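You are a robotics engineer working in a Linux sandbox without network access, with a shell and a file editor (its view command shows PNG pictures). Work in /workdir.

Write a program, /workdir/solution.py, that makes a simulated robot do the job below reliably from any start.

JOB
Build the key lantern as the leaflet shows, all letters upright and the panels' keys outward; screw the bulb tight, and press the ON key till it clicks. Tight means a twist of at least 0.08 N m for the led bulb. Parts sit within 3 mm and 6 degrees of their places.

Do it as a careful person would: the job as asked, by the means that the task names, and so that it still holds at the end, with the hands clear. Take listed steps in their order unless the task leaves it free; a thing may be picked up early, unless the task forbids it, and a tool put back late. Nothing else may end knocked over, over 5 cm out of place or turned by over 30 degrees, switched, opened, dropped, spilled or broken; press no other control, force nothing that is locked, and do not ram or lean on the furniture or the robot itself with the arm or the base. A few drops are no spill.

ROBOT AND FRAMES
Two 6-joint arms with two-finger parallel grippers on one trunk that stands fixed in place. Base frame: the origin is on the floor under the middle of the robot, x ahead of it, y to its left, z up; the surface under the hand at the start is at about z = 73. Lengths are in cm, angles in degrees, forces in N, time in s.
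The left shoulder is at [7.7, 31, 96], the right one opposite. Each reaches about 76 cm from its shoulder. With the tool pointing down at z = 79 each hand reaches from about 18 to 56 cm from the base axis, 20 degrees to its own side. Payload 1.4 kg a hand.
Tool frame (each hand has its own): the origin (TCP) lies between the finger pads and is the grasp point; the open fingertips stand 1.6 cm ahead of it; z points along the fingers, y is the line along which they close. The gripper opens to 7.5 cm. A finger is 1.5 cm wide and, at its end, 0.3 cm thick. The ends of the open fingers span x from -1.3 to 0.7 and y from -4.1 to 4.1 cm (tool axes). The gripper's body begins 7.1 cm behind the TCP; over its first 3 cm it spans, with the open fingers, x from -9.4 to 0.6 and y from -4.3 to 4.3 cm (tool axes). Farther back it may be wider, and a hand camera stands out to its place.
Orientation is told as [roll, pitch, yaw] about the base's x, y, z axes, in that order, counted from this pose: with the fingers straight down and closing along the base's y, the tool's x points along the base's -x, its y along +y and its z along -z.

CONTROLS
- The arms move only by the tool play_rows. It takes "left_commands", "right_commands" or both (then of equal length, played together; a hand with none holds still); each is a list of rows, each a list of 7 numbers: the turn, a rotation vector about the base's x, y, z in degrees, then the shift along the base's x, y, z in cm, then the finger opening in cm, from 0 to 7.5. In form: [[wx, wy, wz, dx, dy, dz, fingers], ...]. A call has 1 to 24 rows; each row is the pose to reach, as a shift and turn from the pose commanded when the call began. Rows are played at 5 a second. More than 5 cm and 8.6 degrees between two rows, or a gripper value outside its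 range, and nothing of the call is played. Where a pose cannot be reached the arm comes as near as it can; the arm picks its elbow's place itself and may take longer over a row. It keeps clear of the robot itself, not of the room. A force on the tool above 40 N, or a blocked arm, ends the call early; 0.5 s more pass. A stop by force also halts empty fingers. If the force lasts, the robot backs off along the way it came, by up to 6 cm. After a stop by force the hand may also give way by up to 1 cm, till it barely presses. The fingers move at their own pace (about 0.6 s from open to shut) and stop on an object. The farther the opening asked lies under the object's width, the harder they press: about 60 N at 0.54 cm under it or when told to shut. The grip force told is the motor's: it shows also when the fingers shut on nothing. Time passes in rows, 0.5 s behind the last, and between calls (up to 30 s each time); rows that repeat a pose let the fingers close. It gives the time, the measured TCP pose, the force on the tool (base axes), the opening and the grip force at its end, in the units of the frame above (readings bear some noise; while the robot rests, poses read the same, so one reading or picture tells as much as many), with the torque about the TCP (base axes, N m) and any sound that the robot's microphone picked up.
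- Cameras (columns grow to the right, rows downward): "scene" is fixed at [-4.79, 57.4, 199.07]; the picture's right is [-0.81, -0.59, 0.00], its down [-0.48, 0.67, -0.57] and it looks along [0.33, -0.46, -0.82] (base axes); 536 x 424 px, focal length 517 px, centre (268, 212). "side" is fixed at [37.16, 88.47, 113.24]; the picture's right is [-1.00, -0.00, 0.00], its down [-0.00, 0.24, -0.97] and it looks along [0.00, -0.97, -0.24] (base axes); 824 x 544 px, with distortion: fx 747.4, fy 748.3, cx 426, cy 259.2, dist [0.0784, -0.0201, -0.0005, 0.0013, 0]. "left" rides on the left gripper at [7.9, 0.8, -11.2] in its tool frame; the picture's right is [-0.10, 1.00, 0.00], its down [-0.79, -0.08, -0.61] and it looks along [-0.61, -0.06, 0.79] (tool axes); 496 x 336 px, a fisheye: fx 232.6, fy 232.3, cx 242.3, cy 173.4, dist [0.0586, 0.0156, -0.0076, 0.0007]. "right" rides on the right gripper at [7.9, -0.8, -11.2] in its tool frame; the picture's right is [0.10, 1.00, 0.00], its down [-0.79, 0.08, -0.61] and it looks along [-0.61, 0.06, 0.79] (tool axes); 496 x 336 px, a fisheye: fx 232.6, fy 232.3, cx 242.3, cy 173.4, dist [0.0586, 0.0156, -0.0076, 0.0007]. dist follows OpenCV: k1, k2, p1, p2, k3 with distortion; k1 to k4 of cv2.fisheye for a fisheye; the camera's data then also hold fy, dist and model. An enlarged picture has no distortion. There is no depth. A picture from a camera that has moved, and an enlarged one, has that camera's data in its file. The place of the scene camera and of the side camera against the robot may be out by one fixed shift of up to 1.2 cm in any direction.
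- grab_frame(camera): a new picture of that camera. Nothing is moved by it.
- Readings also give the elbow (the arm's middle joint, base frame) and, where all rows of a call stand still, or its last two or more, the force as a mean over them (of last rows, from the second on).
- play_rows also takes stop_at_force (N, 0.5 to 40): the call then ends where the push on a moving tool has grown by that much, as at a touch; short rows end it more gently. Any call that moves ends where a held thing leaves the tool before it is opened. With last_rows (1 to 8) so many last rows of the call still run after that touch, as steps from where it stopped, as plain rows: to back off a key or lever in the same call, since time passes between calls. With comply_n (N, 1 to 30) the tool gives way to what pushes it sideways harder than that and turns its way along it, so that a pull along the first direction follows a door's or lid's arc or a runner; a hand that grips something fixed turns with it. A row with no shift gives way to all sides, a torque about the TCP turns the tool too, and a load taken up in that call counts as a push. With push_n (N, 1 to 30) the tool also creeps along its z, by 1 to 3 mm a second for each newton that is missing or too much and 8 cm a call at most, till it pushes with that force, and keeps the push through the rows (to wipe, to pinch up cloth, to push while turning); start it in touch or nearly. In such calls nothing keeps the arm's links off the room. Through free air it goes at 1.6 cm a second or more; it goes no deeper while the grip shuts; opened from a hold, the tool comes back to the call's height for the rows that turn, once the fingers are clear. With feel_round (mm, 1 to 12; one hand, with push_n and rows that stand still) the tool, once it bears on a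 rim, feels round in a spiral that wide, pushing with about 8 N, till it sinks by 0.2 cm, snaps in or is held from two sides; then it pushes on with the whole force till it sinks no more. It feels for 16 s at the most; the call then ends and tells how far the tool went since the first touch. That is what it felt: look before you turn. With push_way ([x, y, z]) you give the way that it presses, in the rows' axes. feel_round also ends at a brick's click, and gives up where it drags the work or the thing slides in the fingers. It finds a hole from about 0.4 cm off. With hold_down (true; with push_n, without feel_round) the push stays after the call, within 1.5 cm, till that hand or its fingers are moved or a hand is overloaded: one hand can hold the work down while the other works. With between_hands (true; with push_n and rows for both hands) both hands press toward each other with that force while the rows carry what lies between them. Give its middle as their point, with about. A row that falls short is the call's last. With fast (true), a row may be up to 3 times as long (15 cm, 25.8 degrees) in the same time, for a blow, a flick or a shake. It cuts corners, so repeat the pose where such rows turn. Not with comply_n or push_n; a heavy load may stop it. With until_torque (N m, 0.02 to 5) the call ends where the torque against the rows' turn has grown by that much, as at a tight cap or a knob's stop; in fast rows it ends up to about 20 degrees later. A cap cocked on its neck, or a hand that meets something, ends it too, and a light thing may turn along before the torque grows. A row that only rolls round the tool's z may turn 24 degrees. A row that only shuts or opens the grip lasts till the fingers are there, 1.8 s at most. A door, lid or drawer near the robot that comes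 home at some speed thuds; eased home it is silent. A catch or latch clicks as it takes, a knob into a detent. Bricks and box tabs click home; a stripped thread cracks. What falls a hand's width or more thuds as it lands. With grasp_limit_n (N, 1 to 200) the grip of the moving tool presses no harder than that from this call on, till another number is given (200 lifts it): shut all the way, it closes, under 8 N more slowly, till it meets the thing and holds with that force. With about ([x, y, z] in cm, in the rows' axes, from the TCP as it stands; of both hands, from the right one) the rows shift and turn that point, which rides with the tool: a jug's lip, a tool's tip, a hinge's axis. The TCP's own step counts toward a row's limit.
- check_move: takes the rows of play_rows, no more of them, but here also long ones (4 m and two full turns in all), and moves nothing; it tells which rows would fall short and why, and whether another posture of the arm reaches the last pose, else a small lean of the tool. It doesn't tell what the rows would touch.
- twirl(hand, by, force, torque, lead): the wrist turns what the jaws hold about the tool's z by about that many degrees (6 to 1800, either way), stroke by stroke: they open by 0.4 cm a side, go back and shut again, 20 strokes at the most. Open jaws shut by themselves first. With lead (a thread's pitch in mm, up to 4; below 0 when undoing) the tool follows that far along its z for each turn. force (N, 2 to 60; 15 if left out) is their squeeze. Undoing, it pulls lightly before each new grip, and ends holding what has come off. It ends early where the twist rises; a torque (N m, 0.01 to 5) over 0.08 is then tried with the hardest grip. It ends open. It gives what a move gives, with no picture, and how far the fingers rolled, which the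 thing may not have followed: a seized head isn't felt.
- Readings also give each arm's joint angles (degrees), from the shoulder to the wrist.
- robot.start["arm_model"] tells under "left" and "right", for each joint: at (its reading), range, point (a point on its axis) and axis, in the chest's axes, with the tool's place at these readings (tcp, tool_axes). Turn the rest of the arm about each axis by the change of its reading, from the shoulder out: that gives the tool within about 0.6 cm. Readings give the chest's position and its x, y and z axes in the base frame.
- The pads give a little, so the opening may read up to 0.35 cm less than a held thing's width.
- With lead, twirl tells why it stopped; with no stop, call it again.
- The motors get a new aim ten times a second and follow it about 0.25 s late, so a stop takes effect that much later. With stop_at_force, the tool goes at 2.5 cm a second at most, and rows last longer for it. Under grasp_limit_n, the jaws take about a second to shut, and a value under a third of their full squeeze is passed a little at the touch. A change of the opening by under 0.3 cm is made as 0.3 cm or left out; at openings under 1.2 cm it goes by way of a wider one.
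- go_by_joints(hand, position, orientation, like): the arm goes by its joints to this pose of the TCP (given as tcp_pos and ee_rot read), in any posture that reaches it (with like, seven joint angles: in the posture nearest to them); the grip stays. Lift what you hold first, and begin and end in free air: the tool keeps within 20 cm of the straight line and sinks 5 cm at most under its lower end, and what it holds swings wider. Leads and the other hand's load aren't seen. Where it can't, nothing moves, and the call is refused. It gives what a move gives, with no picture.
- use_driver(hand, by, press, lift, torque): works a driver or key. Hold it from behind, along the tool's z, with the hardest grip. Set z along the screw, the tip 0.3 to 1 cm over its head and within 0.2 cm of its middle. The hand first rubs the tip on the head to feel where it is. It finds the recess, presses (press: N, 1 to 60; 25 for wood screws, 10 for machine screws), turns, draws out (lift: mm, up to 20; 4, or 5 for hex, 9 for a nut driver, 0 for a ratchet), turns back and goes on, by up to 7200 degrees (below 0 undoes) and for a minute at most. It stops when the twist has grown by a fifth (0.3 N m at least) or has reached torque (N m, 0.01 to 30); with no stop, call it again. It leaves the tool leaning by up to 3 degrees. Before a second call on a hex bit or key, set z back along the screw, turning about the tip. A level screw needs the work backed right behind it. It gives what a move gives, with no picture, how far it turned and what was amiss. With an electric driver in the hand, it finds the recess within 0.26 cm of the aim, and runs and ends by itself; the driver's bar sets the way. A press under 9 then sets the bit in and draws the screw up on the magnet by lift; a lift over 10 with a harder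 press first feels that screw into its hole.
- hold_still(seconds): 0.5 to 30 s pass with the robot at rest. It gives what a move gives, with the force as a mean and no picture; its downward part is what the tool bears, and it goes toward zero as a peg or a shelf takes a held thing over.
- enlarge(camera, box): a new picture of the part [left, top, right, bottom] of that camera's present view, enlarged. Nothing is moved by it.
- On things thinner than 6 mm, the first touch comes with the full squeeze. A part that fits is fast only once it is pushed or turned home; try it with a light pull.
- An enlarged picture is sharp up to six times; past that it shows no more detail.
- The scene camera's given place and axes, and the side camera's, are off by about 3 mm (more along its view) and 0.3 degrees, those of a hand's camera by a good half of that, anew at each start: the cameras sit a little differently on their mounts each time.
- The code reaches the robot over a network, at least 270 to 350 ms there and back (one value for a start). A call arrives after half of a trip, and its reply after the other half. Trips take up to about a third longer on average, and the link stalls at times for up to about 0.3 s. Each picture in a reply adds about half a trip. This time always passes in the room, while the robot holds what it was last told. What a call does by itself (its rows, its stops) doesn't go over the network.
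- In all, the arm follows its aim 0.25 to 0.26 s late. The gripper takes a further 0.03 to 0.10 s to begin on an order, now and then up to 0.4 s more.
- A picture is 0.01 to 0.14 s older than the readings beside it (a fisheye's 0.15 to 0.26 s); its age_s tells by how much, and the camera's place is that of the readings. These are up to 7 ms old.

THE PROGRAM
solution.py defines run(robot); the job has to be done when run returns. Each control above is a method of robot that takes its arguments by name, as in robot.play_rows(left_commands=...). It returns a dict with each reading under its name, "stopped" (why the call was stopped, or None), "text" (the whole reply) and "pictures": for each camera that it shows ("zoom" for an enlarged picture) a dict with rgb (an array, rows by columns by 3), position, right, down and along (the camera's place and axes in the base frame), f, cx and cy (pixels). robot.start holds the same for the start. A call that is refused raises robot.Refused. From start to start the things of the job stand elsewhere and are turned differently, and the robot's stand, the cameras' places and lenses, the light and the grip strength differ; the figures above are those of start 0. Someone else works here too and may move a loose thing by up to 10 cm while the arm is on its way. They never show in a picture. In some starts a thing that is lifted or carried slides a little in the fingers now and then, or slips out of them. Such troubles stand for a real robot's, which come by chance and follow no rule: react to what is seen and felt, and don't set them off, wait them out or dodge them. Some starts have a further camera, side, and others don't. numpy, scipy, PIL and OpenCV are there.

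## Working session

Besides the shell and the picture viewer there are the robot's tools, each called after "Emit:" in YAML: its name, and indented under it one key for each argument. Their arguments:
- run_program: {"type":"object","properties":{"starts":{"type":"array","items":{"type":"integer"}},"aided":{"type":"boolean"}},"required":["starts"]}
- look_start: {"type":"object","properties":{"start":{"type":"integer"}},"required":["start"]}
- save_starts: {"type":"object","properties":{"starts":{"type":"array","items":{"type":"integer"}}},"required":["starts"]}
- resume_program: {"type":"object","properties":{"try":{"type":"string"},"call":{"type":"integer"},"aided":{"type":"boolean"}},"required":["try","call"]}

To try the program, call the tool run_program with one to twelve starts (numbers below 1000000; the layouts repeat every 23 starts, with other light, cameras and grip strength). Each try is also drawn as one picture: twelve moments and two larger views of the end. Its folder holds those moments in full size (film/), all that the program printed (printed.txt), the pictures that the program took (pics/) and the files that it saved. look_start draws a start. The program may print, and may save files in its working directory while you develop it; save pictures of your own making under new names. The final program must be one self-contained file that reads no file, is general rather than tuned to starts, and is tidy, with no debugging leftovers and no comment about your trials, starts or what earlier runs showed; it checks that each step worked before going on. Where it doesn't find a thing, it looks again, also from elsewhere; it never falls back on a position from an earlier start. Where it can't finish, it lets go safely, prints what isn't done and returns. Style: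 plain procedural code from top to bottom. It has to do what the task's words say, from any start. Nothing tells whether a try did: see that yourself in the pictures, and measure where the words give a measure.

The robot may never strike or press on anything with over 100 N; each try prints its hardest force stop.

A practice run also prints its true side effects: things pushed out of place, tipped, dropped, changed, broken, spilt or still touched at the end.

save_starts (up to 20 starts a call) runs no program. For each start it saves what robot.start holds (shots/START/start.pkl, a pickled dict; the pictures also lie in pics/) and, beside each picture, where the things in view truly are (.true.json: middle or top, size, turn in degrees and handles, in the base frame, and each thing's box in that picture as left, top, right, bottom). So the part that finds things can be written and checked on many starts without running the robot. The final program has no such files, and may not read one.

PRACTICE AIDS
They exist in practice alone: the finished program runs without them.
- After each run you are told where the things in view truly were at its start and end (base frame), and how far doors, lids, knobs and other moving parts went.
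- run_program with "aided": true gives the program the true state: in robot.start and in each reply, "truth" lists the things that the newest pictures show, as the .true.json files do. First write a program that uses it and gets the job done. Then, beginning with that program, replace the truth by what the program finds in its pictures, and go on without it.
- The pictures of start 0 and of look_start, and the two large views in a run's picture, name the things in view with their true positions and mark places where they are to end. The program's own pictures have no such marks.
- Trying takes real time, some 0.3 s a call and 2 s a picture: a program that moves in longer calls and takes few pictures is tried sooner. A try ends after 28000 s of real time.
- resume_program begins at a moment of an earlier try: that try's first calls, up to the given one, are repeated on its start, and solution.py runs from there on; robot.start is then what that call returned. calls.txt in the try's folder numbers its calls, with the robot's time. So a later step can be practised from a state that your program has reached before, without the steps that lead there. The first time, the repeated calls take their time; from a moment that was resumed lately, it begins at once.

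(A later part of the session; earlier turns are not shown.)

```bash
cd /workdir; cat src/[56]0*
```

```text
# ---------------------------------------------------------------- keeping clear

ROOM = [(shift(), bounds) for bounds in (  # the table, the robot's trunk, its mast and its arms' feet
    (60, 0, TABLE - 10, 45, 100, 10, 0), (0, 0, 43, 18.5, 46, 43.5, 0), (-4, 0, 140, 0, 0, 60, 7),
    (6, 30, 90, 0, 0, 8, 5.5), (6, -30, 90, 0, 0, 8, 5.5))]
UNSEEN = [(shift(), (50, 0, 82, 25, 70, 9.5, 0))]  # where tall things may stand that have not been found


def load_of(hand):
    """The things that move with a hand."""
    held = children(hand)
    return held + [child for name in held for child in children(name)]


def arm_balls(hand, joints, opening):
    groups = LINK_BALLS[:3] + [hand_balls(opening)]
    centres = [carry(base_of(hand) @ link @ MIRROR[hand], balls[:, :3]) for link, balls in zip(links(hand, joints), groups)]
    return np.concatenate(centres, -2), np.concatenate(groups)[:, 3]


def obstacles(hand, skip=()):
    """All that an arm must not hit: the room, the things and the other arm (with no hand given, neither arm)."""
    items = ROOM + UNSEEN * (not all(map(known, STANDING)))
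    for name in things():
        if name not in skip and not (hand and name in load_of(hand)):
            items += [(where(name), bounds) for bounds in SHAPES[name]["bounds"]]
    if hand:
        other = OTHER[hand]
        centres, radii = arm_balls(other, joints_now(other), world.arms[other].width)
        items += [(shift(), (*centre, 0, 0, radius + 3, radius + 3)) for centre, radius in zip(centres, radii) if radius > 1.3]
    return scene_of(items)


def scene_of(items):
    frames, bounds = (np.array(column, float) for column in zip(*items))
    return inverse(frames @ shift(*bounds[:, :3].T)), bounds[:, 3:]


def gaps(points, frame, size):
    """How far points lie outside one bound."""
    over = np.abs(points @ frame[:3, :3].T + frame[:3, 3]) - size[:3]
    x, y, z = np.moveaxis(over, -1, 0)
    flat = np.hypot(np.maximum(x, 0), np.maximum(y, 0)) + np.minimum(np.maximum(x, y), 0) - size[3]
    return np.hypot(np.maximum(flat, 0), np.maximum(z, 0)) + np.minimum(np.maximum(flat, z), 0)


def clearance(centres, radii, scene, enough=4.0):
    """The least gap between balls (last axis but one) and a scene, up to a gap that is enough."""
    shape, centres = centres.shape[:-1], centres.reshape(-1, 3)
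    least, radii = np.full(len(centres), enough), np.broadcast_to(radii, shape).ravel()
    lowest = centres[:, 2] - radii - enough
    for frame, size in zip(*scene):
        middle = -frame[:3, 3] @ frame[:3, :3]
        extent = (size[:3] + (size[3], size[3], 0)) @ np.abs(frame[:3, :3])
        near = np.flatnonzero(lowest < middle[2] + extent[2])
        for axis in (1, 0):
            near = near[np.abs(centres[near, axis] - middle[axis]) < extent[axis] + enough + radii[near]]
        least[near] = np.minimum(least[near], gaps(centres[near], frame, size) - radii[near])
    return least.reshape(shape).min(-1)


def skin(bounds):
    """Points on some bounds."""
    points = []
    for x, y, z, a, b, c, radius in bounds:
        for level in np.linspace(z - c, z + c, 2 + int(c)):
            if radius:
                points.append(circle(radius + a, level, x, y, 8))
            else:
                points.append(around(oblong(2 * a, 2 * b, level, x, y), 1 + int(max(a, b))))
    return np.concatenate(points)


def room_for(hand, joints, scene, opening, load=None):
    """The clearance of an arm in each posture, with a load given as points in the tool's frame."""
    centres, radii = arm_balls(hand, joints, opening)
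    if load is not None:
        centres = np.concatenate([centres, carry(tool_at(hand, joints), load)], -2)
        radii = np.r_[radii, np.zeros(len(load))]
    return clearance(centres, radii, scene)


def reach(hand, poses):
    """The true joint angles for tool poses, and their margin to the arm's limits."""
    joints, stretch = backward(hand, inverse(base_of(hand)) @ poses)
    read = joints - world.errors[hand][:6]
    return joints, np.minimum(np.minimum(read - LOWEST, HIGHEST - read).min(-1), stretch)


# ---------------------------------------------------------------- moving the arms

FRICTION = np.array([0.38, 1.2, 0.85, 0.85, 0.72, 0.75])
WEIGHTS = {"plinth": 4.5, "keycap": 0, "bulb": 0.15, "tube": 0.4, "post": 0.2, "panel": 0.6, "frame": 0.8, "roof": 0.7}


def read_pose(reply, hand):
    axes = Rotation.from_euler("xyz", reply[f"{hand}_ee_rot"], degrees=True).as_matrix()
    pose = shift(*reply[f"{hand}_tcp_pos"])
    pose[:3, :3] = axes
    return pose @ DOWN


def read_joints(reply, hand):
    return (backward(hand, read_pose(reply, hand))[0] + np.delete(reply[f"{hand}_joint angles"], 2)) / 2


def take_readings(reply):
    for hand, arm in world.arms.items():
        joints = read_joints(reply, hand)
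        renew_slack(hand, np.maximum(np.abs(joints - arm.read) - 0.1, 0))
        arm.read, arm.width = joints, reply[f"{hand}_gripper_width"]
    world.notes["reply"] = reply
    world.notes["heard"] += "".join(line for line in reply["text"].splitlines() if line.startswith("heard"))
    return reply["stopped"] or ("out of reach" if "out of reach" in reply["text"] else None)


def take_charge():
    """Makes the commanded poses known again, by commanding the poses that the arms are in."""
    for hand, arm in world.arms.items():
        arm.aim = np.clip(arm.read, LOWEST + 1, HIGHEST - 1)
        pose = forward(hand, arm.aim)
        angles = Rotation.from_matrix((pose @ DOWN)[:3, :3]).as_euler("xyz", degrees=True)
        try:
            take_readings(world.robot.go_by_joints(hand=hand, position=pose[:3, 3].tolist(), orientation=angles.tolist()))
        except world.robot.Refused:
            arm.aim = arm.read


def spaced(hand, corners, length, angle):
    """Postures along a way through corner postures, with steps no longer than given."""
    path = []
    for start, end in zip(corners, corners[1:]):
        poses = forward(hand, np.linspace(start, end, 7))
        far = norm(np.diff(poses[:, :3, 3], axis=0), axis=1).max() / length
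        turned = norm(turn_of(poses[1:] @ inverse(poses[:-1])), axis=1).max() / angle
        path += list(np.linspace(start, end, 2 + int(6 * max(far, turned)))[1:])


def play(hand, aims, opening=None, **options):
    """Commands joint angles, one set a row. Returns why the arm stopped early, if it did."""
    arm = world.arms[hand]
    arm.opening = arm.opening if opening is None else float(np.clip(opening, 0, 7.5))
    path = [arm.aim]
    for aim in np.clip(aims, LOWEST + 0.5, HIGHEST - 0.5):
        path += list(spaced(hand, [path[-1], aim], 4.9, 8.4))
    for first in range(1, len(path), 24):
        start, poses = forward(hand, arm.aim), forward(hand, path[first:first + 24])
        rows = np.c_[turn_of(poses @ inverse(start)), poses[:, :3, 3] - start[:3, 3], np.full(len(poses), arm.opening)]
        try:
            stopped = take_readings(world.robot.play_rows(**{f"{hand}_commands": rows.tolist()}, **options))
        except world.robot.Refused as refusal:
            stopped = str(refusal) or "refused"
        arm.aim = path[first:first + 24][-1]
        if stopped:
            take_charge()
            return stopped
    return None


def aims_for(hand, path):
    """The commands that take the true joints along a path: ahead of it by each moving joint's friction."""
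    arm = world.arms[hand]
    path = np.asarray(path, float)
    aims, push, last = [], np.zeros(6), joints_now(hand)
    for joints in path:
        moving = np.abs(joints - last) > 0.12
        push, last = np.where(moving, np.sign(joints - last), push), np.where(moving, joints, last)
        arm.side = np.where(push == 0, arm.side, push)
        lag = np.where(push > 0, arm.lag[0], np.where(push < 0, arm.lag[1], arm.lag.mean(0)))
        aims.append(joints - joint_error(hand, joints) + arm.side * BACKLASH + lag)
    return np.array(aims)


def give(hand, joints, force, point):
    """How far each joint gives while the tool exerts a force at a point."""
    moves = jacobian(hand, joints)
    return np.degrees(np.degrees(force @ (moves[3:] + np.cross(moves[:3].T, point).T)) / 100 / STIFFNESS)


def bearing(hand, joints):
    """How far each joint gives under what the hand holds."""
    return sum((give(hand, joints, np.array([0, 0, WEIGHTS[kind(name)]]), carry(
        tool_at(hand, joints) @ inverse(where(hand)), [middle_of(name)])[0]) for name in children(hand)), np.zeros(6))


def drive(hand, path, opening=None, learn=False):
    """Moves along a path of true joint angles in free air. Slow moves teach the joints' friction."""
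    arm, asked = world.arms[hand], np.abs(path[-1] - joints_now(hand))
    loads = np.linspace(bearing(hand, path[0]), bearing(hand, path[-1]), len(path))
    stopped = play(hand, aims_for(hand, path) + loads, opening)
    if stopped:
        raise Trouble(f"the {hand} arm was stopped: {stopped}")
    short = arm.side * (path[-1] - joints_now(hand))
    for joint in np.flatnonzero(learn & (asked > 0.3)):
        side, way = arm.side[joint], int(arm.side[joint] < 0)
        lag = side * arm.lag[way, joint] + 0.8 * short[joint] - 0.5 * np.clip(short[joint], -0.35, 0.35)
        arm.lag[way, joint] = side * np.clip(lag, 0.3 * FRICTION[joint], 3 * FRICTION[joint])


def raised(hand, joints, count=120):
    """A posture, and random postures above and behind it."""
    pose = tool_at(hand, joints)
    outward = shift(*pose[:3, 3]) @ turn(z=(1 if hand == "right" else -1) * joints[0])
    up, back, pitch = (random.uniform(0, 1, (count, 3)) * random.uniform(0, 1, (count, 1)) * (24, 16, 40)).T
    found, margin = reach(hand, outward @ shift(-back, 0, up) @ turn(y=-pitch) @ inverse(outward) @ pose)
    return np.r_[[joints], found[margin > 2]]


def clear_way(hand, goal, widths, load):
    """Corner postures on a way to a goal that keeps clear of everything, with the fingers changing half way."""
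    start, scene = joints_now(hand), obstacles(hand)
    ends = [room_for(hand, joints, scene, width, load) for joints, width in zip((start, goal), widths)]

    def crowding(way):
        """By which share the clearance falls short of one that grows from either end, at worst and in all."""
        path = spaced(hand, way, 1.5, 5)
        steps, half = np.arange(1, len(path) + 1), len(path) // 2
        wanted = np.minimum(np.minimum(ends[0] + 0.3 * steps, ends[1] + 0.3 * steps[::-1]) - 0.4, 3)
        shares = [(wanted[part] - room_for(hand, path[part], scene, width, load)) / (2 + wanted[part].clip(0) / 3)
                  for part, width in zip((slice(half + 1), slice(half, None)), widths)]
        shares = np.concatenate(shares).clip(0)
        return shares.max() + 0.05 * shares.sum()

    firsts, lasts = raised(hand, start), raised(hand, goal)
    ways = [(start, firsts[random.integers(len(firsts))], lasts[random.integers(len(lasts))], goal) for _ in range(250)]
    ways.sort(key=lambda way: np.abs(np.diff(way, axis=0) * (1, 1, 1, 0.7, 0.7, 0.5)).max(1).sum())
    least, best = np.inf, None
    for way in [(start, goal)] + ways[:20] + ways[20::4]:
        corners = [corner for corner in way[1:-1] if (corner != start).any() and (corner != goal).any()]
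        way = np.array([start, *corners, goal])
        least, best = min((least, best), (crowding(way), way), key=lambda item: item[0])
        if least == 0:
            return best
    best = np.insert(best, (1, -1), (0.7 * best[[0, -1]] + 0.3 * best[[1, -2]]), 0)
    for _ in range(400):
        if least < 0.1:
            break
        way, corner, step = best.copy(), random.integers(1, len(best) - 1), random.uniform(0.5, 4)
        nudge = shift(*random.normal(size=3) * step) @ turn(*random.normal(size=3) * 2 * step)
        way[corner], margin = reach(hand, tool_at(hand, way[corner]) @ nudge)
        if margin > 2:
            least, best = min((least, best), (crowding(way), way), key=lambda item: item[0])
    report("crowded", None, None, [least, *ends])
    if least > 1.2:
        raise Trouble(f"no clear way for the {hand} arm")
    return best


def slowed(hand, path, opening, load):
    """The rows along a path of postures: the less room there is, the more of them."""
    room = room_for(hand, path, obstacles(hand), opening, load)
    counts = np.ceil(2.4 / np.maximum(np.minimum(room[1:], room[:-1]), 0.6)).astype(int)
    return np.concatenate([np.linspace(start, end, count + 1)[1:] for start, end, count in zip(path, path[1:], counts)])


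def travel(hand, goal, opening=None):
    """Takes an arm and its load to a posture by a way that keeps clear of everything. Empty fingers move half way."""
    load = [carry(inverse(where(hand)) @ where(name), skin(SHAPES[name]["bounds"])) for name in load_of(hand)]
    load, opening = (np.concatenate(load), None) if load else (None, opening)
    widths = (world.arms[hand].width, world.arms[hand].width if opening is None else opening)
    way = clear_way(hand, goal, widths, load)
    legs = [spaced(hand, leg, 4.2, 7.3) for leg in zip(way, way[1:])]
    path = np.concatenate([way[:1]] + [np.r_[leg, leg[-1:]] for leg in legs])
    half = (len(path) - 1) // 2 * (abs(widths[0] - widths[1]) > 0.3)
    if half:
        drive(hand, slowed(hand, path[:half + 1], widths[0], load))
    drive(hand, np.r_[slowed(hand, path[half:], widths[1], load), [goal, goal]], opening)


def straight(hand, pose, step=1.0):
    """Moves the tool to a pose in a straight line."""
    now = where(hand)
    count = 2 + int(max(norm(pose[:3, 3] - now[:3, 3]) / step, norm(turn_of(pose @ inverse(now))) / (3 * step)))
    shares = np.arange(1, count + 1) / count
    path, margin = reach(hand, between(now, pose, 1 - (1 - shares) ** 1.4))
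    if margin.min() < 0:
        raise Trouble(f"the {hand} arm cannot reach")
    drive(hand, path, learn=True)


def backed(tools, distance, along):
    """Tool poses moved back along their fingers, or else up."""
    return tools @ shift(z=-distance) if along else shift(z=distance) @ tools


def lift(hand, height, along=False):
    """Raises the tool, or draws it back along its fingers, as straight as the joints' limits allow."""
    shares = np.linspace(0, 1, 3 + int(height))[1:]
    drive(hand, reach(hand, backed(where(hand), height * (1 - (1 - shares) ** 1.4), along))[0])


def settle(hand, pose, tolerance=0.2):
    """Goes straight to a pose, and on until the readings agree."""
    for _ in range(3):
        straight(hand, pose)
        if norm(where(hand)[:3, 3] - pose[:3, 3]) < tolerance:
            break


def relax(hand):
    """Takes the push off an arm and leaves it where it is."""
    arm = world.arms[hand]
    play(hand, [arm.read + arm.lag.mean(0)] * 2)


def fingers(hand, opening, force=200):
    """Moves the fingers alone, with the arm relaxed, until they are there or press on something."""
    arm = world.arms[hand]
    for _ in range(3):
        play(hand, [arm.read + arm.lag.mean(0)] * 4, opening, grasp_limit_n=force)
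        if abs(arm.width - arm.opening) < 0.3 or world.notes["reply"][f"{hand}_grip_force"] > 0.7 * min(force, 30):
< truncated lines 314-373 >
            box = np.r_[middle - half, middle + half].tolist()
            picture = world.robot.enlarge(camera=hand, box=box)["pictures"]["zoom"]
        tool, before = camera_pose(picture) @ inverse(arm.mount), forward(hand, arm.read)
        seen = backward(hand, tool)[0]
        arm.read = np.where(np.abs(seen - arm.read) < 0.15, (seen + arm.read) / 2, seen)
        if norm((tool - before)[:3, 3]) < 0.35:
            break
    image = cv2.GaussianBlur(8 * np.sqrt(picture["rgb"].astype(np.float32) + 4), (0, 0), 1.0)
    return {**picture, "hand": hand, "image": image, "maps": {}}


def outlines(form, eye):
    """The sharp edges of a shape, with the outlines that its round parts show to an eye."""
    lines = list(form["lines"])
    for x, y, r0, z0, r1, z1 in form["cones"]:
        away = eye[:2] - (x, y)
        cosine = (r0 + (r1 - r0) / (z1 - z0) * (eye[2] - z0)) / max(norm(away), 1e-6)
        for side in (-1, 1) * bool(abs(cosine) < 1):
            angle = np.arctan2(away[1], away[0]) + side * np.arccos(cosine)
            lines.append([(x + r * np.cos(angle), y + r * np.sin(angle), z) for r, z in ((r0, z0), (r1, z1))])
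    for radius in form["balls"]:
        share = (radius / norm(eye)) ** 2
        axes = np.linalg.svd(eye[None])[2]
        ring = share * eye + circle(radius * np.sqrt(1 - share), 0, count=36) @ axes[[1, 2, 0]]
        lines += [line for line in wires(ring)["lines"] if line[:, 2].min() > -0.65 * radius]
    return np.array(lines)


def hidden(points, eye, hulls):
    """Which points lie behind or in any of some convex hulls."""
    planes, starts = np.concatenate(hulls), np.cumsum([0] + [len(planes) for planes in hulls[:-1]])
    height = planes[:, :3] @ points.T + planes[:, 3:] + 0.03
    slope = planes[:, :3] @ (eye - points).T
    share = -height / np.where(np.abs(slope) < 1e-9, 1e-9, slope)
    enters = np.maximum.reduceat(np.where(slope < 0, share, 0), starts)
    leaves = np.minimum.reduceat(np.where(slope >= 0, share, 1), starts)
    return (np.maximum(enters, 0) < np.minimum(leaves, 1)).any(0)


def in_sight(hand, points, tool=None, skip=()):
    """Which points are hidden from a hand's camera by no thing and no hand, were the tool at a pose."""
    tool = where(hand) if tool is None else tool
    eye, clear = (tool @ world.poses[CAMERAS[hand]])[:3, 3], np.ones(len(points), bool)
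    blockers = [(tool if each == hand else where(each), hand_hulls(world.arms[each].width), 20) for each in HANDS]
    blockers += [(tool @ inverse(where(hand)) @ where(name) if name in load_of(hand) else where(name),
                  SHAPES[name]["hulls"], 20 if "board" in name else 13) for name in things() if name not in skip]
    for pose, hulls, size in blockers:
        back = inverse(pose)
        near = clear & (norm(np.cross(unit(points - eye), pose[:3, 3] - eye), axis=1) < size)
        if near.any():
            clear[near] = ~hidden(carry(back, points[near]), carry(back, [eye])[0], hulls)
    return clear


def in_camera(view, name):
    return inverse(where(CAMERAS[view["hand"]])) @ where(name)


def edge_samples(view, name):
    """Points along the visible edges of a thing: their places, directions and the length each stands for."""
    pose = in_camera(view, name)
    lines = outlines(SHAPES[name], inverse(pose)[:3, 3])
    ends = project(view, carry(pose, lines.reshape(-1, 3))).reshape(-1, 2, 2)
    pixels = norm(ends[:, 1] - ends[:, 0], axis=1)
    counts = np.clip(np.ceil(pixels / 8), 1, 150).astype(int) * (pixels > 2)
    index = np.repeat(np.arange(len(lines)), counts)
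    shares = (np.arange(len(index)) - np.repeat(np.cumsum(counts) - counts, counts) + 0.5) / counts[index]
    spans = (lines[:, 1] - lines[:, 0])[index]
    points = lines[index, 0] + shares[:, None] * spans
    seen = carry(pose, points)
    at = project(view, seen)
    keep = (seen[:, 2] > 3) & (at > 4).all(1) & (at < np.array(view["rgb"].shape[1::-1]) - 4).all(1)
    keep[keep] = in_sight(view["hand"], carry(where(name), points[keep]))
    return points[keep], unit(spans[keep]), (norm(spans, axis=1) / counts[index])[keep]


def imaged(view, pose, points, directions):
    """Where edge points show, their edges' normals, and how the pixels move with the thing's twist."""
    seen = carry(pose, points)
    at = project(view, seen)
    slopes = np.stack([project(view, seen + 0.001 * axis) - at for axis in pose[:3, :3].T], -1) / 0.001
    along = unit(np.einsum("nij,nj->ni", slopes, directions))
    return at, along[:, ::-1] * (1, -1), np.concatenate([np.cross(points[:, None], slopes), slopes], -1)


def nearest_edges(view, at, normals, span):
    """How far along each normal the likeliest edge lies, and how sure it is."""
    steps, profile = np.arange(-span - 2, span + 3), 0
    for side in (-1.5, 0, 1.5):
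        grid = ((at + side * normals[:, ::-1] * (1, -1))[:, None] + steps[:, None] * normals[:, None] - 0.5).astype(np.float32)
        profile = profile + cv2.remap(view["image"], grid, None, cv2.INTER_LINEAR, borderMode=cv2.BORDER_REPLICATE) / 3
    slope = norm(profile[:, 2:] - profile[:, :-2], axis=2) / 2
    before, here, after = slope[:, :-2], slope[:, 1:-1], slope[:, 2:]
    merit = ((here > before) & (here >= after)) * np.minimum(here, 4) * np.exp(-2 * (steps[2:-2] / span) ** 2)
    best = np.arange(len(at)), merit.argmax(1)
    a, b, c = before[best], here[best], after[best]
    offset = steps[2:-2][best[1]] + np.clip((a - c) / np.minimum(2 * (a - 2 * b + c), -1e-6), -0.5, 0.5)
    return offset, np.clip((b - 0.8) / 1.7, 0, 1) * (merit[best] > 0)


def edge_maps(view, radius):
    """For eight directions, how much of an edge of that direction lies within a radius of each pixel."""
    maps = view["maps"]
    if 0 not in maps:
        x, y = (cv2.Sobel(view["image"], cv2.CV_32F, *order) / 8 for order in ((1, 0), (0, 1)))
        xx, xy, yy = (cv2.GaussianBlur((a * b).sum(2), (0, 0), 1.0) for a, b in ((x, x), (x, y), (y, y)))
        maps[0] = []
        for angle in np.arange(8) * np.pi / 8:
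            across = np.maximum(np.cos(angle) ** 2 * xx + np.sin(2 * angle) * xy + np.sin(angle) ** 2 * yy, 0)
            strength = np.sqrt(across) - 1.3 * np.sqrt(np.maximum(xx + yy - across, 0))
            maps[0].append(np.clip((strength - 0.6) / 2.5, 0, 1).astype(np.float32))
    if radius not in maps:
        box = np.ones((radius + 1, radius + 1), np.uint8)
        maps[radius] = np.array([cv2.blur(cv2.dilate(item, box), box.shape) for item in maps[0]])
    return maps[radius]


def hunt(view, at, normals, motion, covariance):
    """Searches the poses that a covariance allows, from coarse to fine, for the twist that fits edges best."""
    root = np.linalg.cholesky(covariance + 1e-10 * np.eye(6))
    some = random.permutation(len(at))[:300]
    at, moves = at[some], motion[some].reshape(-1, 6) @ root
    _, gains, axes = np.linalg.svd(moves / np.sqrt(len(at)), full_matrices=False)
    if gains[0] < 1.2:
        return np.zeros(6)
    bins = np.round(np.arctan2(normals[some, 1], normals[some, 0]) * 8 / np.pi).astype(int) % 8
    moves, (height, width) = (axes @ moves.T).astype(np.float32), view["image"].shape[:2]
    radius = next((r for r in (2, 4, 8, 16) if np.prod(np.maximum(3 * gains / r, 1)) < 2000), 32)
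    elite, spread = np.zeros((1, 6)), np.full(6, 1.3)
    for radius in [r for r in (32, 16, 8, 4, 2) if r <= radius] + [2]:
        count = 3000 if len(elite) == 1 else 1200
        trials = np.r_[elite, elite[random.integers(len(elite), size=count)] + random.normal(size=(count, 6)) * spread]
        pixels = at.astype(np.float32) + (trials.astype(np.float32) @ moves).reshape(len(trials), -1, 2)
        x, y = np.moveaxis(pixels.astype(np.int32), -1, 0)
        fit = edge_maps(view, radius).ravel()[(bins * height + np.clip(y, 0, height - 1)) * width + np.clip(x, 0, width - 1)]
        elite = trials[np.argsort(0.003 * (trials ** 2).sum(1) - fit.mean(1))[:16]]
        spread = np.minimum(0.45 * radius / gains, 0.6)
    return root @ axes.T @ elite[0]


def match(view, names):
    """Fits things that move together to a picture and updates the filter.

    Returns the share of edges found, and as evidence the length of those found less that of those missed.
    """
    camera, prior = CAMERAS[view["hand"]], world.covariance
    samples = {name: edge_samples(view, name) for name in names}
    if sum(len(points) for points, _, _ in samples.values()) < 15:
        return 0.0, -np.inf
    leader = relative_sensitivity(names[0], camera)
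    doubt = leader @ prior @ leader.T
    moves = [(carry(link, points), directions @ link[:3, :3].T) for name, (points, directions, _) in samples.items()
             for link in [inverse(where(names[0])) @ where(name)]]
    twist = hunt(view, *imaged(view, in_camera(view, names[0]), *map(np.concatenate, zip(*moves))), doubt)
    moved = prior @ leader.T @ np.linalg.solve(doubt + 1e-10 * np.eye(6), twist)
    correct(moved)
    for step, span in enumerate((7, 5, 4, 3, 3)):
        if step in (0, 2):
            samples = {name: edge_samples(view, name) for name in names}
        rows, information, pull, found = [], [], [], []
        for name, (points, directions, lengths) in samples.items():
            if len(points):
                at, normals, motion = imaged(view, in_camera(view, name), points, directions)
                slopes = np.einsum("ni,nij->nj", normals, motion)
                offset, sure = nearest_edges(view, at, normals, span)
                noise = 0.35 ** 2 + 0.018 ** 2 * (slopes[:, 3:] ** 2).sum(1)
                weights = sure * lengths / 1.5 / noise / (1 + offset ** 2 / (noise + (span / 4) ** 2))
                floor = np.eye(6) + (slopes.T * weights @ slopes) * np.r_[np.full(3, 0.001), np.full(3, 0.01)] ** 2
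                information.append(np.linalg.solve(floor, slopes.T * weights @ slopes))
                pull.append(np.linalg.solve(floor, slopes.T @ (weights * offset)))
                rows.append(relative_sensitivity(name, camera))
                found.append(np.c_[sure * np.exp(-offset ** 2 / (2 * noise + 1.5)), lengths])
        if not rows:
            return 0.0, -np.inf
        weighted = np.concatenate([item @ row for item, row in zip(information, rows)])
        gain = prior @ np.concatenate(rows).T
        gain = gain @ np.linalg.inv(np.eye(len(weighted)) + weighted @ gain)
        change = gain @ (np.concatenate(pull) + weighted @ moved) - moved
        correct(change)
        moved = moved + change
    posterior = prior - gain @ weighted @ prior
    world.covariance = (posterior + posterior.T) / 2
    found, lengths = np.concatenate(found).T
    return np.average(found, weights=lengths), (found - 0.45) @ lengths


def confirm(view, names, least=0.4):
    """Matches things and keeps the result only if enough of their edges are there."""
    saved = snapshot()
    quality = match(view, names)[0]
    if quality < least:
        restore(saved)
    return quality >= least


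def on_its_twin(name):
    """Whether a post or panel has been fitted to another of its kind."""
    twins = [other for other in things() if other != name and kind(other) == kind(name)]
    return any(norm(middle_of(twin) - middle_of(name)) < 1.3 for twin in twins)


def plausible(view, name):
    """Whether a thing can be where it has been fitted: a held one reaches between the pads, and the bulb shows pale."""
    if world.parents[name] in HANDS:
        pads = carry(inverse(world.poses[name]), [(x, 0, z) for x in (-0.6, 0.6) for z in (0, 0.8, 1.6)])
        if clearance(pads, 0.0, scene_of([(shift(), bounds) for bounds in SHAPES[name]["bounds"]])) > 0.4:
            return False
    return pale_globe(view) if name == "bulb" else not on_its_twin(name)


def refit(view, name, angle, length, frame=None, utmost=15):
    """Matches a thing that may have moved a little, or much more if that fits clearly better. Returns the quality."""
    saved, results = snapshot(), []
    if name in RACKED and world.parents[name] == "plinth":  # in its hole or grooves it may stand high, but hardly aside
        angle, length = 0.3 * angle, length * np.array([0.2, 0.2, 1])
    for scale, handicap in ((1, 0), (4, 0.05), (12, 0.08)):
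        restore(saved)
        loosen(name, np.minimum(np.multiply(angle, scale), utmost), np.multiply(length, scale), frame)
        quality, evidence = match(view, [name])
        if not plausible(view, name) or np.isinf(evidence):
            quality, evidence = 0.0, -100.0
        results.append((evidence - handicap * (abs(evidence) + 12), quality, snapshot(), scale))
    _, quality, best, scale = max(results, key=lambda result: result[0])
    restore(best if quality > 0.45 else saved)
    report("refit", name, view, [quality, float(scale), *[result[0] for result in results]])
    return quality


def camera_tools(hand, target, distance, towards, spread, count):
    """Random tool poses from which a hand's camera sees a target from about one of some directions."""
    out = unit(np.resize(towards, (count, 3)) + random.normal(size=(count, 3)) * spread)
    aside = unit(np.cross(out, random.normal(size=(count, 3))))
    rays = shift(*(target + out * distance * random.uniform(0.9, 1.35, (count, 1))).T)
    rays[:, :3, :3] = np.stack([np.cross(out, aside), aside, -out], -1)
    tools = rays @ turn(y=random.uniform(12, 19, count)) @ turn(x=random.uniform(-12, 12, count))
    return tools @ shift(*-world.poses[CAMERAS[hand]][:3, 3])


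def viewpoints(hand, target, distance, towards):
    """Free postures from which a hand's camera sees a target from about one of some directions, best first, and their costs."""
    tools = camera_tools(hand, target, distance, towards, 0.5, 12000)
    out = unit((tools @ world.poses[CAMERAS[hand]])[:, :3, 3] - target)
    joints, margin = reach(hand, tools)
    costs = np.degrees(np.arccos((out @ towards.T).max(1))) + 0.25 * np.abs(joints - joints_now(hand)).max(1)
    order = np.argsort(costs)
    order = order[margin[order] > 5][:2500]
    order = order[room_for(hand, joints[order], obstacles(hand), 7.5) > 3] if len(order) else order
    order = np.r_[order[:30], order[30::len(order) // 70 + 1]]
    return list(zip(joints[order], costs[order]))


def go_and_view(hand, target, distance, towards, points, skip=()):
    """Takes a hand's camera to where it sees a target and most of some points, from farther off if it must."""
    best = (np.inf, None)
    for farther in (0, 6, 12):
        for joints, cost in viewpoints(hand, target, distance + farther, unit(np.reshape(towards, (-1, 3)))):
            unseen = 1 - in_sight(hand, points, tool_at(hand, joints), skip).mean()
            best = min(best, (cost + 150 * unseen + 4 * farther, joints), key=lambda item: item[0])
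        if best[0] < 110:
            break
    if best[1] is None:
        raise Trouble(f"the {hand} camera finds no place to look from")
    travel(hand, best[1], 7.5)
```

```bash
cd /workdir; cat src/70*
```

```text
# ---------------------------------------------------------------- finding things

# Mean and spread of log(red / green), log(blue / green) and log(green), each less that of the table.
COLOURS = {"table": ((0, 0, -0.05), (0.045, 0.04, 0.22)), "walnut": ((0.16, 0.03, -0.62), (0.075, 0.055, 0.25)),
           "white": ((-0.11, 0.2, 0.08), (0.06, 0.06, 0.2)), "green": ((-0.16, 0.14, -0.5), (0.07, 0.045, 0.25)),
           "yellow": ((0.03, -0.44, -0.1), (0.07, 0.12, 0.2)), "beech": ((0.13, -0.18, -0.3), (0.055, 0.07, 0.3)),
           "brass": ((0.24, -0.7, -0.6), (0.12, 0.28, 0.35)), "red": ((0.8, 0.11, -1.0), (0.22, 0.1, 0.45)),
           "gray": ((-0.11, 0.27, -1.2), (0.08, 0.06, 0.5)), "lemon": ((-0.12, -0.13, 0.2), (0.05, 0.08, 0.15))}
BRIGHT_TABLE = np.array([5.44, 5.3, 5.06])
AREA = np.array([(20, -68), (70, 58)])
STATIONS = np.array([(23, -30, 4), (22, 10, 4), (43, 12, 12), (46, -32, 14)])  # reach, bearing and pitch of the tool
HEADINGS = turn(z=np.arange(0, 360, 30))

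# The turns after which a thing looks nearly the same.
LIKENESSES = {"plinth": shift(y=-1.6) @ QUARTERS @ shift(y=1.6), "keycap": QUARTERS,
              "panel": products(shift(z=5.5), turn(y=[0, 180]), shift(z=-5.5), QUARTERS[::2]),
              "post": products(shift(z=5.6), turn(x=[0, 180]), shift(z=-5.6), QUARTERS)}


def ground(points, skip=None):
    """The height of the table, board or plinth under some points."""
    heights = np.full(points.shape[:-1], TABLE)
    for name in SUPPORTS:
        if known(name) and name != skip:
            top = SHAPES[name]["bounds"][0]
            inside = (np.abs(carry(inverse(where(name)), points) - top[:3])[..., :2] < top[3:5]).all(-1)
            heights[inside] = where(name)[2, 3]
    return heights


def sampled(view, image, points):
    """An image's values where points of the base frame show; its border stands for all that is out of view."""
    at = project(view, carry(inverse(where(CAMERAS[view["hand"]])), points))
    x, y = np.moveaxis(np.clip(at, 0, np.array(image.shape[1::-1]) - 1).astype(int), -1, 0)
    return image[y, x]


def tones_of(logs):
    return np.stack([logs[..., 0] - logs[..., 1], logs[..., 2] - logs[..., 1], logs[..., 1]], -1)


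def colour_odds(view):
    """For each colour, how likely each pixel is to have it. The table, even overexposed, is the reference."""
    logs, brightest = np.log(np.pad(view["rgb"][1:-1, 1:-1], ((1, 1), (1, 1), (0, 0))).astype(np.float32) + 8), np.log(260)
    table = sampled(view, logs, np.c_[random.uniform((32, -65), (68, 55), (4000, 2)), np.full(4000, TABLE)])
    table = table[(table[:, 1] > 4.4) & (table[:, 2] < table[:, 1] - 0.08)]
    table = np.median(table[table[:, 1] >= np.median(table[:, 1]) - 0.2], 0) if len(table) else BRIGHT_TABLE
    table = np.where(table < brightest, table, np.maximum(table, table[2] + (0.38, 0.24, 0)))
    world.arms[view["hand"]].table, odds, tones = table, {}, tones_of(logs)
    for colour, ((red, blue, green), spread) in COLOURS.items():
        mean = tones_of(np.minimum(table + green + (red, 0, blue), brightest))
        odds[colour] = np.exp(-0.5 * (((tones - mean) / spread) ** 2).sum(-1))
    odds["yellow"] += odds.pop("lemon")  # a panel's back under the light
    total = sum(odds.values()) + 0.01
    return {colour: (item / total).astype(np.float32) for colour, item in odds.items()}


def colour_maps(view):
    """The colours' odds, less what belongs to known things. Others may lie on the flat ones, and a panel on any."""
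    if "colours" not in view:
        view["colours"] = colour_odds(view)
    maps = {colour: item.copy() for colour, item in view["colours"].items()}
    for name in things():
        for index, bounds in enumerate(SHAPES[name]["bounds"]):
            points = carry(in_camera(view, name), skin([bounds + (0, 0, 0, 0.15, 0.15, 0.15, 0)]))
            if (points[:, 2] > 1).any():
                outline = cv2.convexHull(project(view, points[points[:, 2] > 1]).astype(np.int32))
                flat = name == "frame" or name in SUPPORTS and index == 0
                for colour in {SHAPES[name]["spots"][0][0]} | (set() if flat else set(maps) - {"yellow"}):
                    cv2.fillConvexPoly(maps[colour], outline, 0)
    return maps


def colour_scores(view, maps, name, poses):
    """How well a thing's colours fit a picture at each pose."""
    return sum(weight * sampled(view, maps[colour], carry(poses, points)).mean(1)
               for colour, weight, points in SHAPES[name]["spots"])


def tumbled(view, maps, name, pose):
    """Tilts, turns and lifts a rough pose at random until the colours of a thing that may lie anyhow fit best."""
    points, best = SHAPES[name]["spots"][0][2], pose[None]
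    middle, angles = shift(*points.mean(0)), (20, 20, 20) if name in PANELS else (5, 5, 0)
    ray = unit(where(CAMERAS[view["hand"]])[:3, 3] - (pose @ middle)[:3, 3])
    for step in np.geomspace(1, 0.1, 9):
        turns, moves, nearer = np.split(random.normal(size=(250, 7)) * step * (*angles, 1, 1, 1, 3), (3, 6), 1)
        poses = shift(*(moves + nearer * ray).T) @ best[random.integers(len(best), size=250)]
        poses = np.r_[best, poses @ middle @ turn(*turns.T) @ inverse(middle)]
        heights = carry(poses, points)[..., 2] - TABLE
        unlikely = heights.max(1) / (20 * angles[0]) + 0.3 * np.maximum(0.2 - heights.min(1), 0)
        best = poses[np.argsort(unlikely - colour_scores(view, maps, name, poses))[:8]]
    return best[0]


def guesses(view, name):
    """The two places where a thing's colours fit a wide picture best, each as likely resting poses."""
    maps, rests = colour_maps(view), np.array(RESTS[name][0])
    colour, _, points = SHAPES[name]["spots"][0]
    middle, size = points.mean(0), norm(points - points.mean(0), axis=1).max()

    def poses_of(trials):
        poses = turn(z=trials[:, 2]) @ rests[trials[:, 3].astype(int)]
        poses[:, :2, 3] += trials[:, :2] - carry(poses, [middle])[:, 0, :2]
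        poses[:, 2, 3] += TABLE if name in STANDING else ground(trials[:, :3])
        return poses

    def scores_of(trials):
        return colour_scores(view, maps, name, poses_of(trials))

    def refined(best, freedom):
        for step in (1.0, 0.5, 0.25):
            near = best + random.normal(size=(100, 4)) * step * (0.5 + size / 12, 0.5 + size / 12, freedom, 0)
            near = np.r_[[best], near]
            best = near[scores_of(near).argmax()]
        return best

    facing = name in STANDING and name != "plinth"
    low, high = ((64, -35), (90, 25)) if name == "leaflet" else AREA
    trials = np.c_[random.uniform(low, high, (40000, 2)), random.uniform(-1, 1, 40000) * (45 if facing else 180) - 90,
                   random.integers(len(rests), size=40000)]
    trials = trials[norm(trials[:, :2] - where(CAMERAS[view["hand"]])[:2, 3], axis=1) < 33 + size]
    probes = points[random.integers(len(points), size=(len(trials), 2))]
    trials = trials[sampled(view, maps[colour], carry(poses_of(trials), probes)).min(1) > 0.4][:4000]
    places = []
    while len(trials) and len(places) < 2:
        starts = trials[np.argsort(-scores_of(trials))[:4]]
        best = max((refined(start, 5 + 50 / size) for start in starts), key=lambda trial: scores_of(trial[None])[0])
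        if name in RACKED:
            poses = np.array([tumbled(view, maps, name, pose) for pose in poses_of(np.r_[starts, [best] * 4])])
        else:
            others = [(*best[:2], best[2] + yaw, rest) for rest in range(len(rests)) for yaw in range(0, 360, 30)]
            others = np.array([best] + [refined(np.array(other), 0) for other in others if size < 6])
            poses = poses_of(others[np.argsort(0.06 * others[:, 3] - scores_of(others))])
        scores = colour_scores(view, maps, name, poses)
        if scores.max() < 0.5:
            break
        places.append(poses[scores > 0.7 * scores.max()])
        trials = trials[norm(trials[:, :2] - best[:2], axis=1) > size + 2]
    return places


def recognise(view, name, poses, angle, length, parent=None, head_start=0):
    """Tries poses for a thing on a picture and keeps the best. Returns its quality, evidence and lead in evidence."""
    saved, results = snapshot(), []
    for pose in poses:
        restore(saved)
        assume(name, parent, inverse(where(parent)) @ pose, angle, length, where(parent) if parent in HANDS else None)
        results.append((*match(view, [name] + children(name)), snapshot(), 0 if results else head_start))
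    results.sort(key=lambda result: -result[1] - result[3])
    quality, evidence, best, _ = results[0]
    restore(best)
    return quality, evidence, evidence - max([0] + [result[1] for result in results[1:]])


def tones_at(view, points):
    return tones_of(np.log(sampled(view, view["rgb"], points) + 8.0) - world.arms[view["hand"]].table)


def rightly_coloured(view, name):
    """Whether enough of what shows of the keycap is red, or of a white thing bright and whiter than the table."""
    colour, _, points = SHAPES[name]["spots"][0]
    points = carry(where(name), points)
    tones = tones_at(view, points[in_sight(view["hand"], points, skip=[name])])
    if colour == "red":
        return np.sum(tones[:, 0] > 0.25) >= 0.4 * len(tones)
    white, table = (norm(((tones - COLOURS[key][0]) / COLOURS[key][1])[:, :2], axis=1) for key in ("white", "table"))
    return np.sum((white < table) & (tones[:, 2] > -0.4)) > len(tones) / 2


def pale_globe(view):
    """Whether the bulb shows pale all over where it is believed to be. The socket's brass collar has the same outline."""
    centre = where("bulb")[:3, 3]
    axes = np.linalg.svd([where(CAMERAS[view["hand"]])[:3, 3] - centre])[2]
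    points = centre + np.concatenate([circle(radius, 0, count=12) for radius in (0.5, 1, 1.4)]) @ axes[[1, 2, 0]]
    red, blue, _ = tones_at(view, points[in_sight(view["hand"], points, skip=["bulb", "plinth"])]).T
    return np.sum((red > 0.1) | (blue < -0.2)) < 6


def read_letters(view):
    """Turns the keycap's believed pose by quarters, where its letters fit clearly better so."""
    saved, pose = snapshot(), where("keycap")
    lead = recognise(view, "keycap", pose @ QUARTERS, 2, 0.1, world.parents["keycap"])[2]
    report("letters", "keycap", view, [lead, norm(turn_of(inverse(pose) @ where("keycap")))])
    if lead < 1.2 or norm(turn_of(inverse(pose) @ where("keycap"))) < 45:
        restore(saved)


def identify(view, name, poses):
    """Fits the best of some rough poses, and then the best of its likenesses. Returns the quality, or 0 for no fit."""
    saved, tilt = snapshot(), RESTS[name][1]
    angle, length = ((tilt, tilt, 5), (2, 2, 0.05)) if name in STANDING else ((tilt, tilt, 11), (0.7, 0.7, 0.5))
    recognise(view, name, poses, angle, length)
    alike = where(name) @ LIKENESSES.get(kind(name), [np.eye(4)])
    alike = alike[np.argsort(norm(turn_of(inverse(poses[0]) @ alike), axis=1))]
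    restore(saved)
    quality, evidence, _ = recognise(view, name, alike, np.minimum(angle, 5), length, head_start=1.0)
    report("identify", name, view, [quality, evidence, float(rightly_coloured(view, name))])
    needed = min(1.5 * size_of(name), 25) + 9 * len(children(name)) * (name != "plinth")
    discoloured = name in ("keycap", "bulb", "tube") and not rightly_coloured(view, name)
    if quality < 0.58 or evidence < needed or discoloured or on_its_twin(name):
        restore(saved)
        return 0.0
    return quality


def lay_down(name):
    """Tells the filter that a loose thing's lowest points lie on what is under them."""
    points = carry(where(name), np.unique(np.reshape(SHAPES[name]["lines"], (-1, 3)), axis=0))
    points = np.r_[points, np.reshape([where(name)[:3, 3] - (0, 0, radius) for radius in SHAPES[name]["balls"]], (-1, 3))]
    heights = ground(points)
    spaces = points[:, 2] - heights
    low = np.flatnonzero((spaces < spaces.min() + 0.15) & (np.ptp(ground(points[:, None] + square(0.6, 0)), axis=1) == 0))
    under = [board for board in SUPPORTS if np.allclose(heights[low], where(board)[2, 3])] or [None]
    if -2 < spaces.min() < 0.7 and len(low):
        moves = sensitivity(name) - sensitivity(under[0])
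        rows = moves[5] + np.outer(points[low, 1], moves[0]) - np.outer(points[low, 0], moves[1])
        observe(rows, -spaces[low], np.full(len(low), 0.025 * np.sqrt(len(low))))


def search(wide, name):
    """Looks for a thing in a wide picture, and checks each likely place on an enlarged one."""
    for poses in guesses(wide, name):
        assume(name, None, poses[0], 1, 1)
        view = wide if name == "leaflet" else photograph(wide["hand"], middle_of(name), size_of(name) + 2)
        forget(name)
        if identify(view, name, poses[0] @ LIKENESSES[name] if name == "plinth" else poses):
            return True
    return False


def park(hand):
    goal = station(hand, 24, 50, 12, 100)
    if np.abs(joints_now(hand) - goal).max() > 8:
        travel(hand, goal)


def fill_racks():
    """The posts and panels stand in the racks of boards that are yet to be found."""
    for board in SUPPORTS[1:]:
        assume(board, None, shift(), 0, 0)
    for name, x, yaw in zip(POSTS, (-8.4, -2.8, 2.8, 8.4), (180, 90, 180, 270)):
        assume(name, "post board", shift(x, 8.73, 2.05) @ turn(z=yaw), 0.7, 0.1)
    for name, y in zip(PANELS, PANEL_ROWS):
        assume(name, "panel board", shift(-5, y) @ turn(x=2), 1.0, 0.12)
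    for board in SUPPORTS[1:]:
        forget(board)


def review(view, skip=None):
    """Fits every standing or lying thing that a picture shows, and returns the names of those that fit."""
    return [name for name in things() if world.parents[name] is None and name not in ("leaflet", skip)
            and confirm(view, [name] + [child for child in children(name) if child != skip], 0.55)]


def share_shown(view, name):
    """How much of a thing lies in a picture with nothing else in front of it."""
    points = carry(where(name), skin(SHAPES[name]["bounds"]))
    seen = carry(inverse(where(CAMERAS[view["hand"]])), points)
    at = project(view, seen)
    inside = (seen[:, 2] > 3) & (at > 0).all(1) & (at < view["rgb"].shape[1::-1]).all(1)
    return np.mean(inside & in_sight(view["hand"], points, skip=[name] + children(name)))


def look_round(hand, skip):
    """Makes sure that nobody has moved the things that stand or lie near a hand."""
    view = photograph(hand)
    for name in things():
        near = norm((middle_of(name) - where(hand)[:3, 3])[:2]) < 18 + size_of(name)
        if near and world.parents[name] is None and name not in ("leaflet", skip) and share_shown(view, name) > 0.4:
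            saved = snapshot()
            quality, evidence = match(view, [name] + children(name))
            restore(saved)
            report("round", name, view, [share_shown(view, name), quality, evidence])
            if quality < 0.35 and np.isfinite(evidence) and world.notes["moved"].count(name) < 2:
                world.notes["moved"].append(name)
                raise Trouble(f"the {name} has been moved")


def find(names, first="right"):
    """Looks over the table with both hands, from other places each round, until the things are found."""
    for attempt in range(4):
        for hand in sorted(HANDS, key=lambda hand: hand != first):
            for far, bearing, pitch in STATIONS + random.normal(size=STATIONS.shape) * (2, 12, 0) * (attempt > 1):
                if all(map(known, names)):
                    break
                park(OTHER[hand])
                travel(hand, station(hand, far, bearing, pitch), 7.5 * (attempt % 3 < 2))
                view = photograph(hand)
                review(view)
                report("wide", hand, view)
                for name in names:
                    if not known(name) and (name in STANDING or all(map(known, SUPPORTS))):
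                        search(view, name)
    missing = [name for name in names if not known(name)]
    if missing:
        raise Trouble("cannot find the " + ", ".join(missing))


def nearer_hand(point):
    return HANDS[int(point[1] < 0)]


def resting(name):
    """The pose believed of a thing, and other ways in which it could rest there."""
    if size_of(name) > 5.5:
        return shift(z=(0, -1, 1) if name in RACKED else [0]) @ where(name)
    poses = products(HEADINGS, np.array(RESTS[name][0]))
    poses[:, :3, 3] += middle_of(name) - carry(poses, carry(inverse(where(name)), [middle_of(name)]))[:, 0]
    return np.r_[[where(name)], poses]


def close_view(name, towards=(0, 0, 1)):
    """Takes a camera to a thing and returns an enlarged picture of it."""
    middle = middle_of(name)
    hand = min(HANDS, key=lambda hand: (hand != nearer_hand(middle)) + 2 * (bool(load_of(hand)) and abs(middle[1]) < 20))
    park(OTHER[hand])
    points = carry(where(name), skin(SHAPES[name]["bounds"]))
    points += unit(points - middle) * 0.5 + (0, 0, 0.5)
    go_and_view(hand, middle, 19 + size_of(name), towards, points, [name] + children(name))
    return photograph(hand, middle, size_of(name) + 2.5)


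def examine(name):
    """Makes sure on a close picture how a thing lies, and seeks it anew if it is gone."""
    for attempt in range(8):
        if not known(name):
            find([name])
        middle, parent, least = middle_of(name), world.parents[name], (0.78 if name in RACKED else 0.72) - 0.03 * attempt
        view = close_view(name, carry(turn(z=110 * attempt), [(-0.35, -0.25, 1)])[0])
        review(view, name)
        if parent:
            saved, quality = snapshot(), refit(view, name, 1.0, 0.15)
            if quality > 0.55 and norm((middle_of(name) - middle) * (1, 1, 0.2 if parent == "plinth" else 1)) < 0.6:
                return
            if quality > 0.7:
                continue
            restore(saved)
        else:
            quality = identify(view, name, resting(name))
            if quality > least and name in RACKED:
                view = close_view(name, carry(turn(z=110 * attempt + 130), [(-0.5, -0.4, 1)])[0])
                quality = refit(view, name, 1.5, 0.2) + 0.03
            if quality > least and share_shown(view, name) > 0.6 - 0.06 * attempt:
                if name not in STANDING:
                    lay_down(name)
                return
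            if quality > 0.5:
                continue
        if attempt % 2:
            forget(name)
            if not search(photograph(view["hand"]), name):
                find([name], nearer_hand(middle))
    raise Trouble(f"cannot make out how the {name} lies")


def stripe(view, name, quarter):
    """How surely one face of a post shows the dark stripe of a groove, or below zero that it shows none."""
    face = where(name) @ quarter
    points = carry(face, [(0.9, y, z) for y in (-0.58, 0, 0.58) for z in np.linspace(3, 10.8, 12)])
    left, middle, right = np.log(sampled(view, view["rgb"], points)[:, 1] + 8.0).reshape(3, -1)
    seen = in_sight(view["hand"], points, skip=[name]).reshape(3, -1).all(0)
    facing = unit(where(CAMERAS[view["hand"]])[:3, 3] - points.mean(0)) @ face[:3, 0]
    return (facing > 0.25) * np.clip((np.minimum(left, right) - middle) / 0.2 - 0.5, -1, 1)[seen].sum()


def rack_view(board, side):
    """A close picture of a board's rack from its front and one side, with all in it fitted."""
    for _ in range(3):
        view = close_view(board, where(board)[:3, :3] @ (side, -0.6, 1))
        if confirm(view, [board] + children(board), 0.55):
            return view
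        examine(board)
    raise Trouble(f"cannot make out the rack on the {board}")


def read_posts():
    """Looks which way the posts' grooves face."""
    stripes = np.zeros((4, 4))
    for side in (-0.5, 0.5):
        view = rack_view("post board", side)
        stripes += [[stripe(view, name, quarter) for quarter in QUARTERS] for name in POSTS]
    for name, scores in zip(POSTS, stripes + np.roll(stripes, -1, 1)):
        assume(name, "post board", world.poses[name] @ QUARTERS[np.argmax(scores + (6, 0, 0, 0))], 0.7, 0.1)
    report("posts", None, view, stripes.round().astype(int).tolist())


def read_panels():
    """Looks which way the panels' keys face, and which two panels are red."""
    hand, redness = rack_view("panel board", 0)["hand"], {}
    for name in PANELS:
        view, saved, pose = photograph(hand, middle_of(name) + (0, 0, 2), 6), snapshot(), where(name)
        lead = recognise(view, name, pose @ QUARTERS[::2], 0.7, 0.1, "panel board")[2]
        if lead < 8:
            restore(saved)
        keys = carry(where(name), [(x, -0.8, z) for x in (-2.9, -1, 1, 2.9) for z in (5.5, 7.5, 8.1)])
        redness[name] = np.average(tones_at(view, keys)[:, 0], weights=0.01 + in_sight(hand, keys, skip=[name]))
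        report("rack", name, view, [lead, redness[name], norm(turn_of(inverse(pose) @ where(name)))])
    world.notes["red"] = sorted(PANELS, key=redness.get)[2:]
```

```bash
cd /workdir; ls runs | tail -12; grep -n "post 4\|post 3" runs/050_start7002/printed.txt | cut -c1-170 | sed -n 1,140p
```

```text
046_start1011
046_start1012
046_start1013
047_start1005
048_start1005
049_start1005
050_start7000
050_start7001
050_start7002
050_start7003
050_start7004
050_start7005
```

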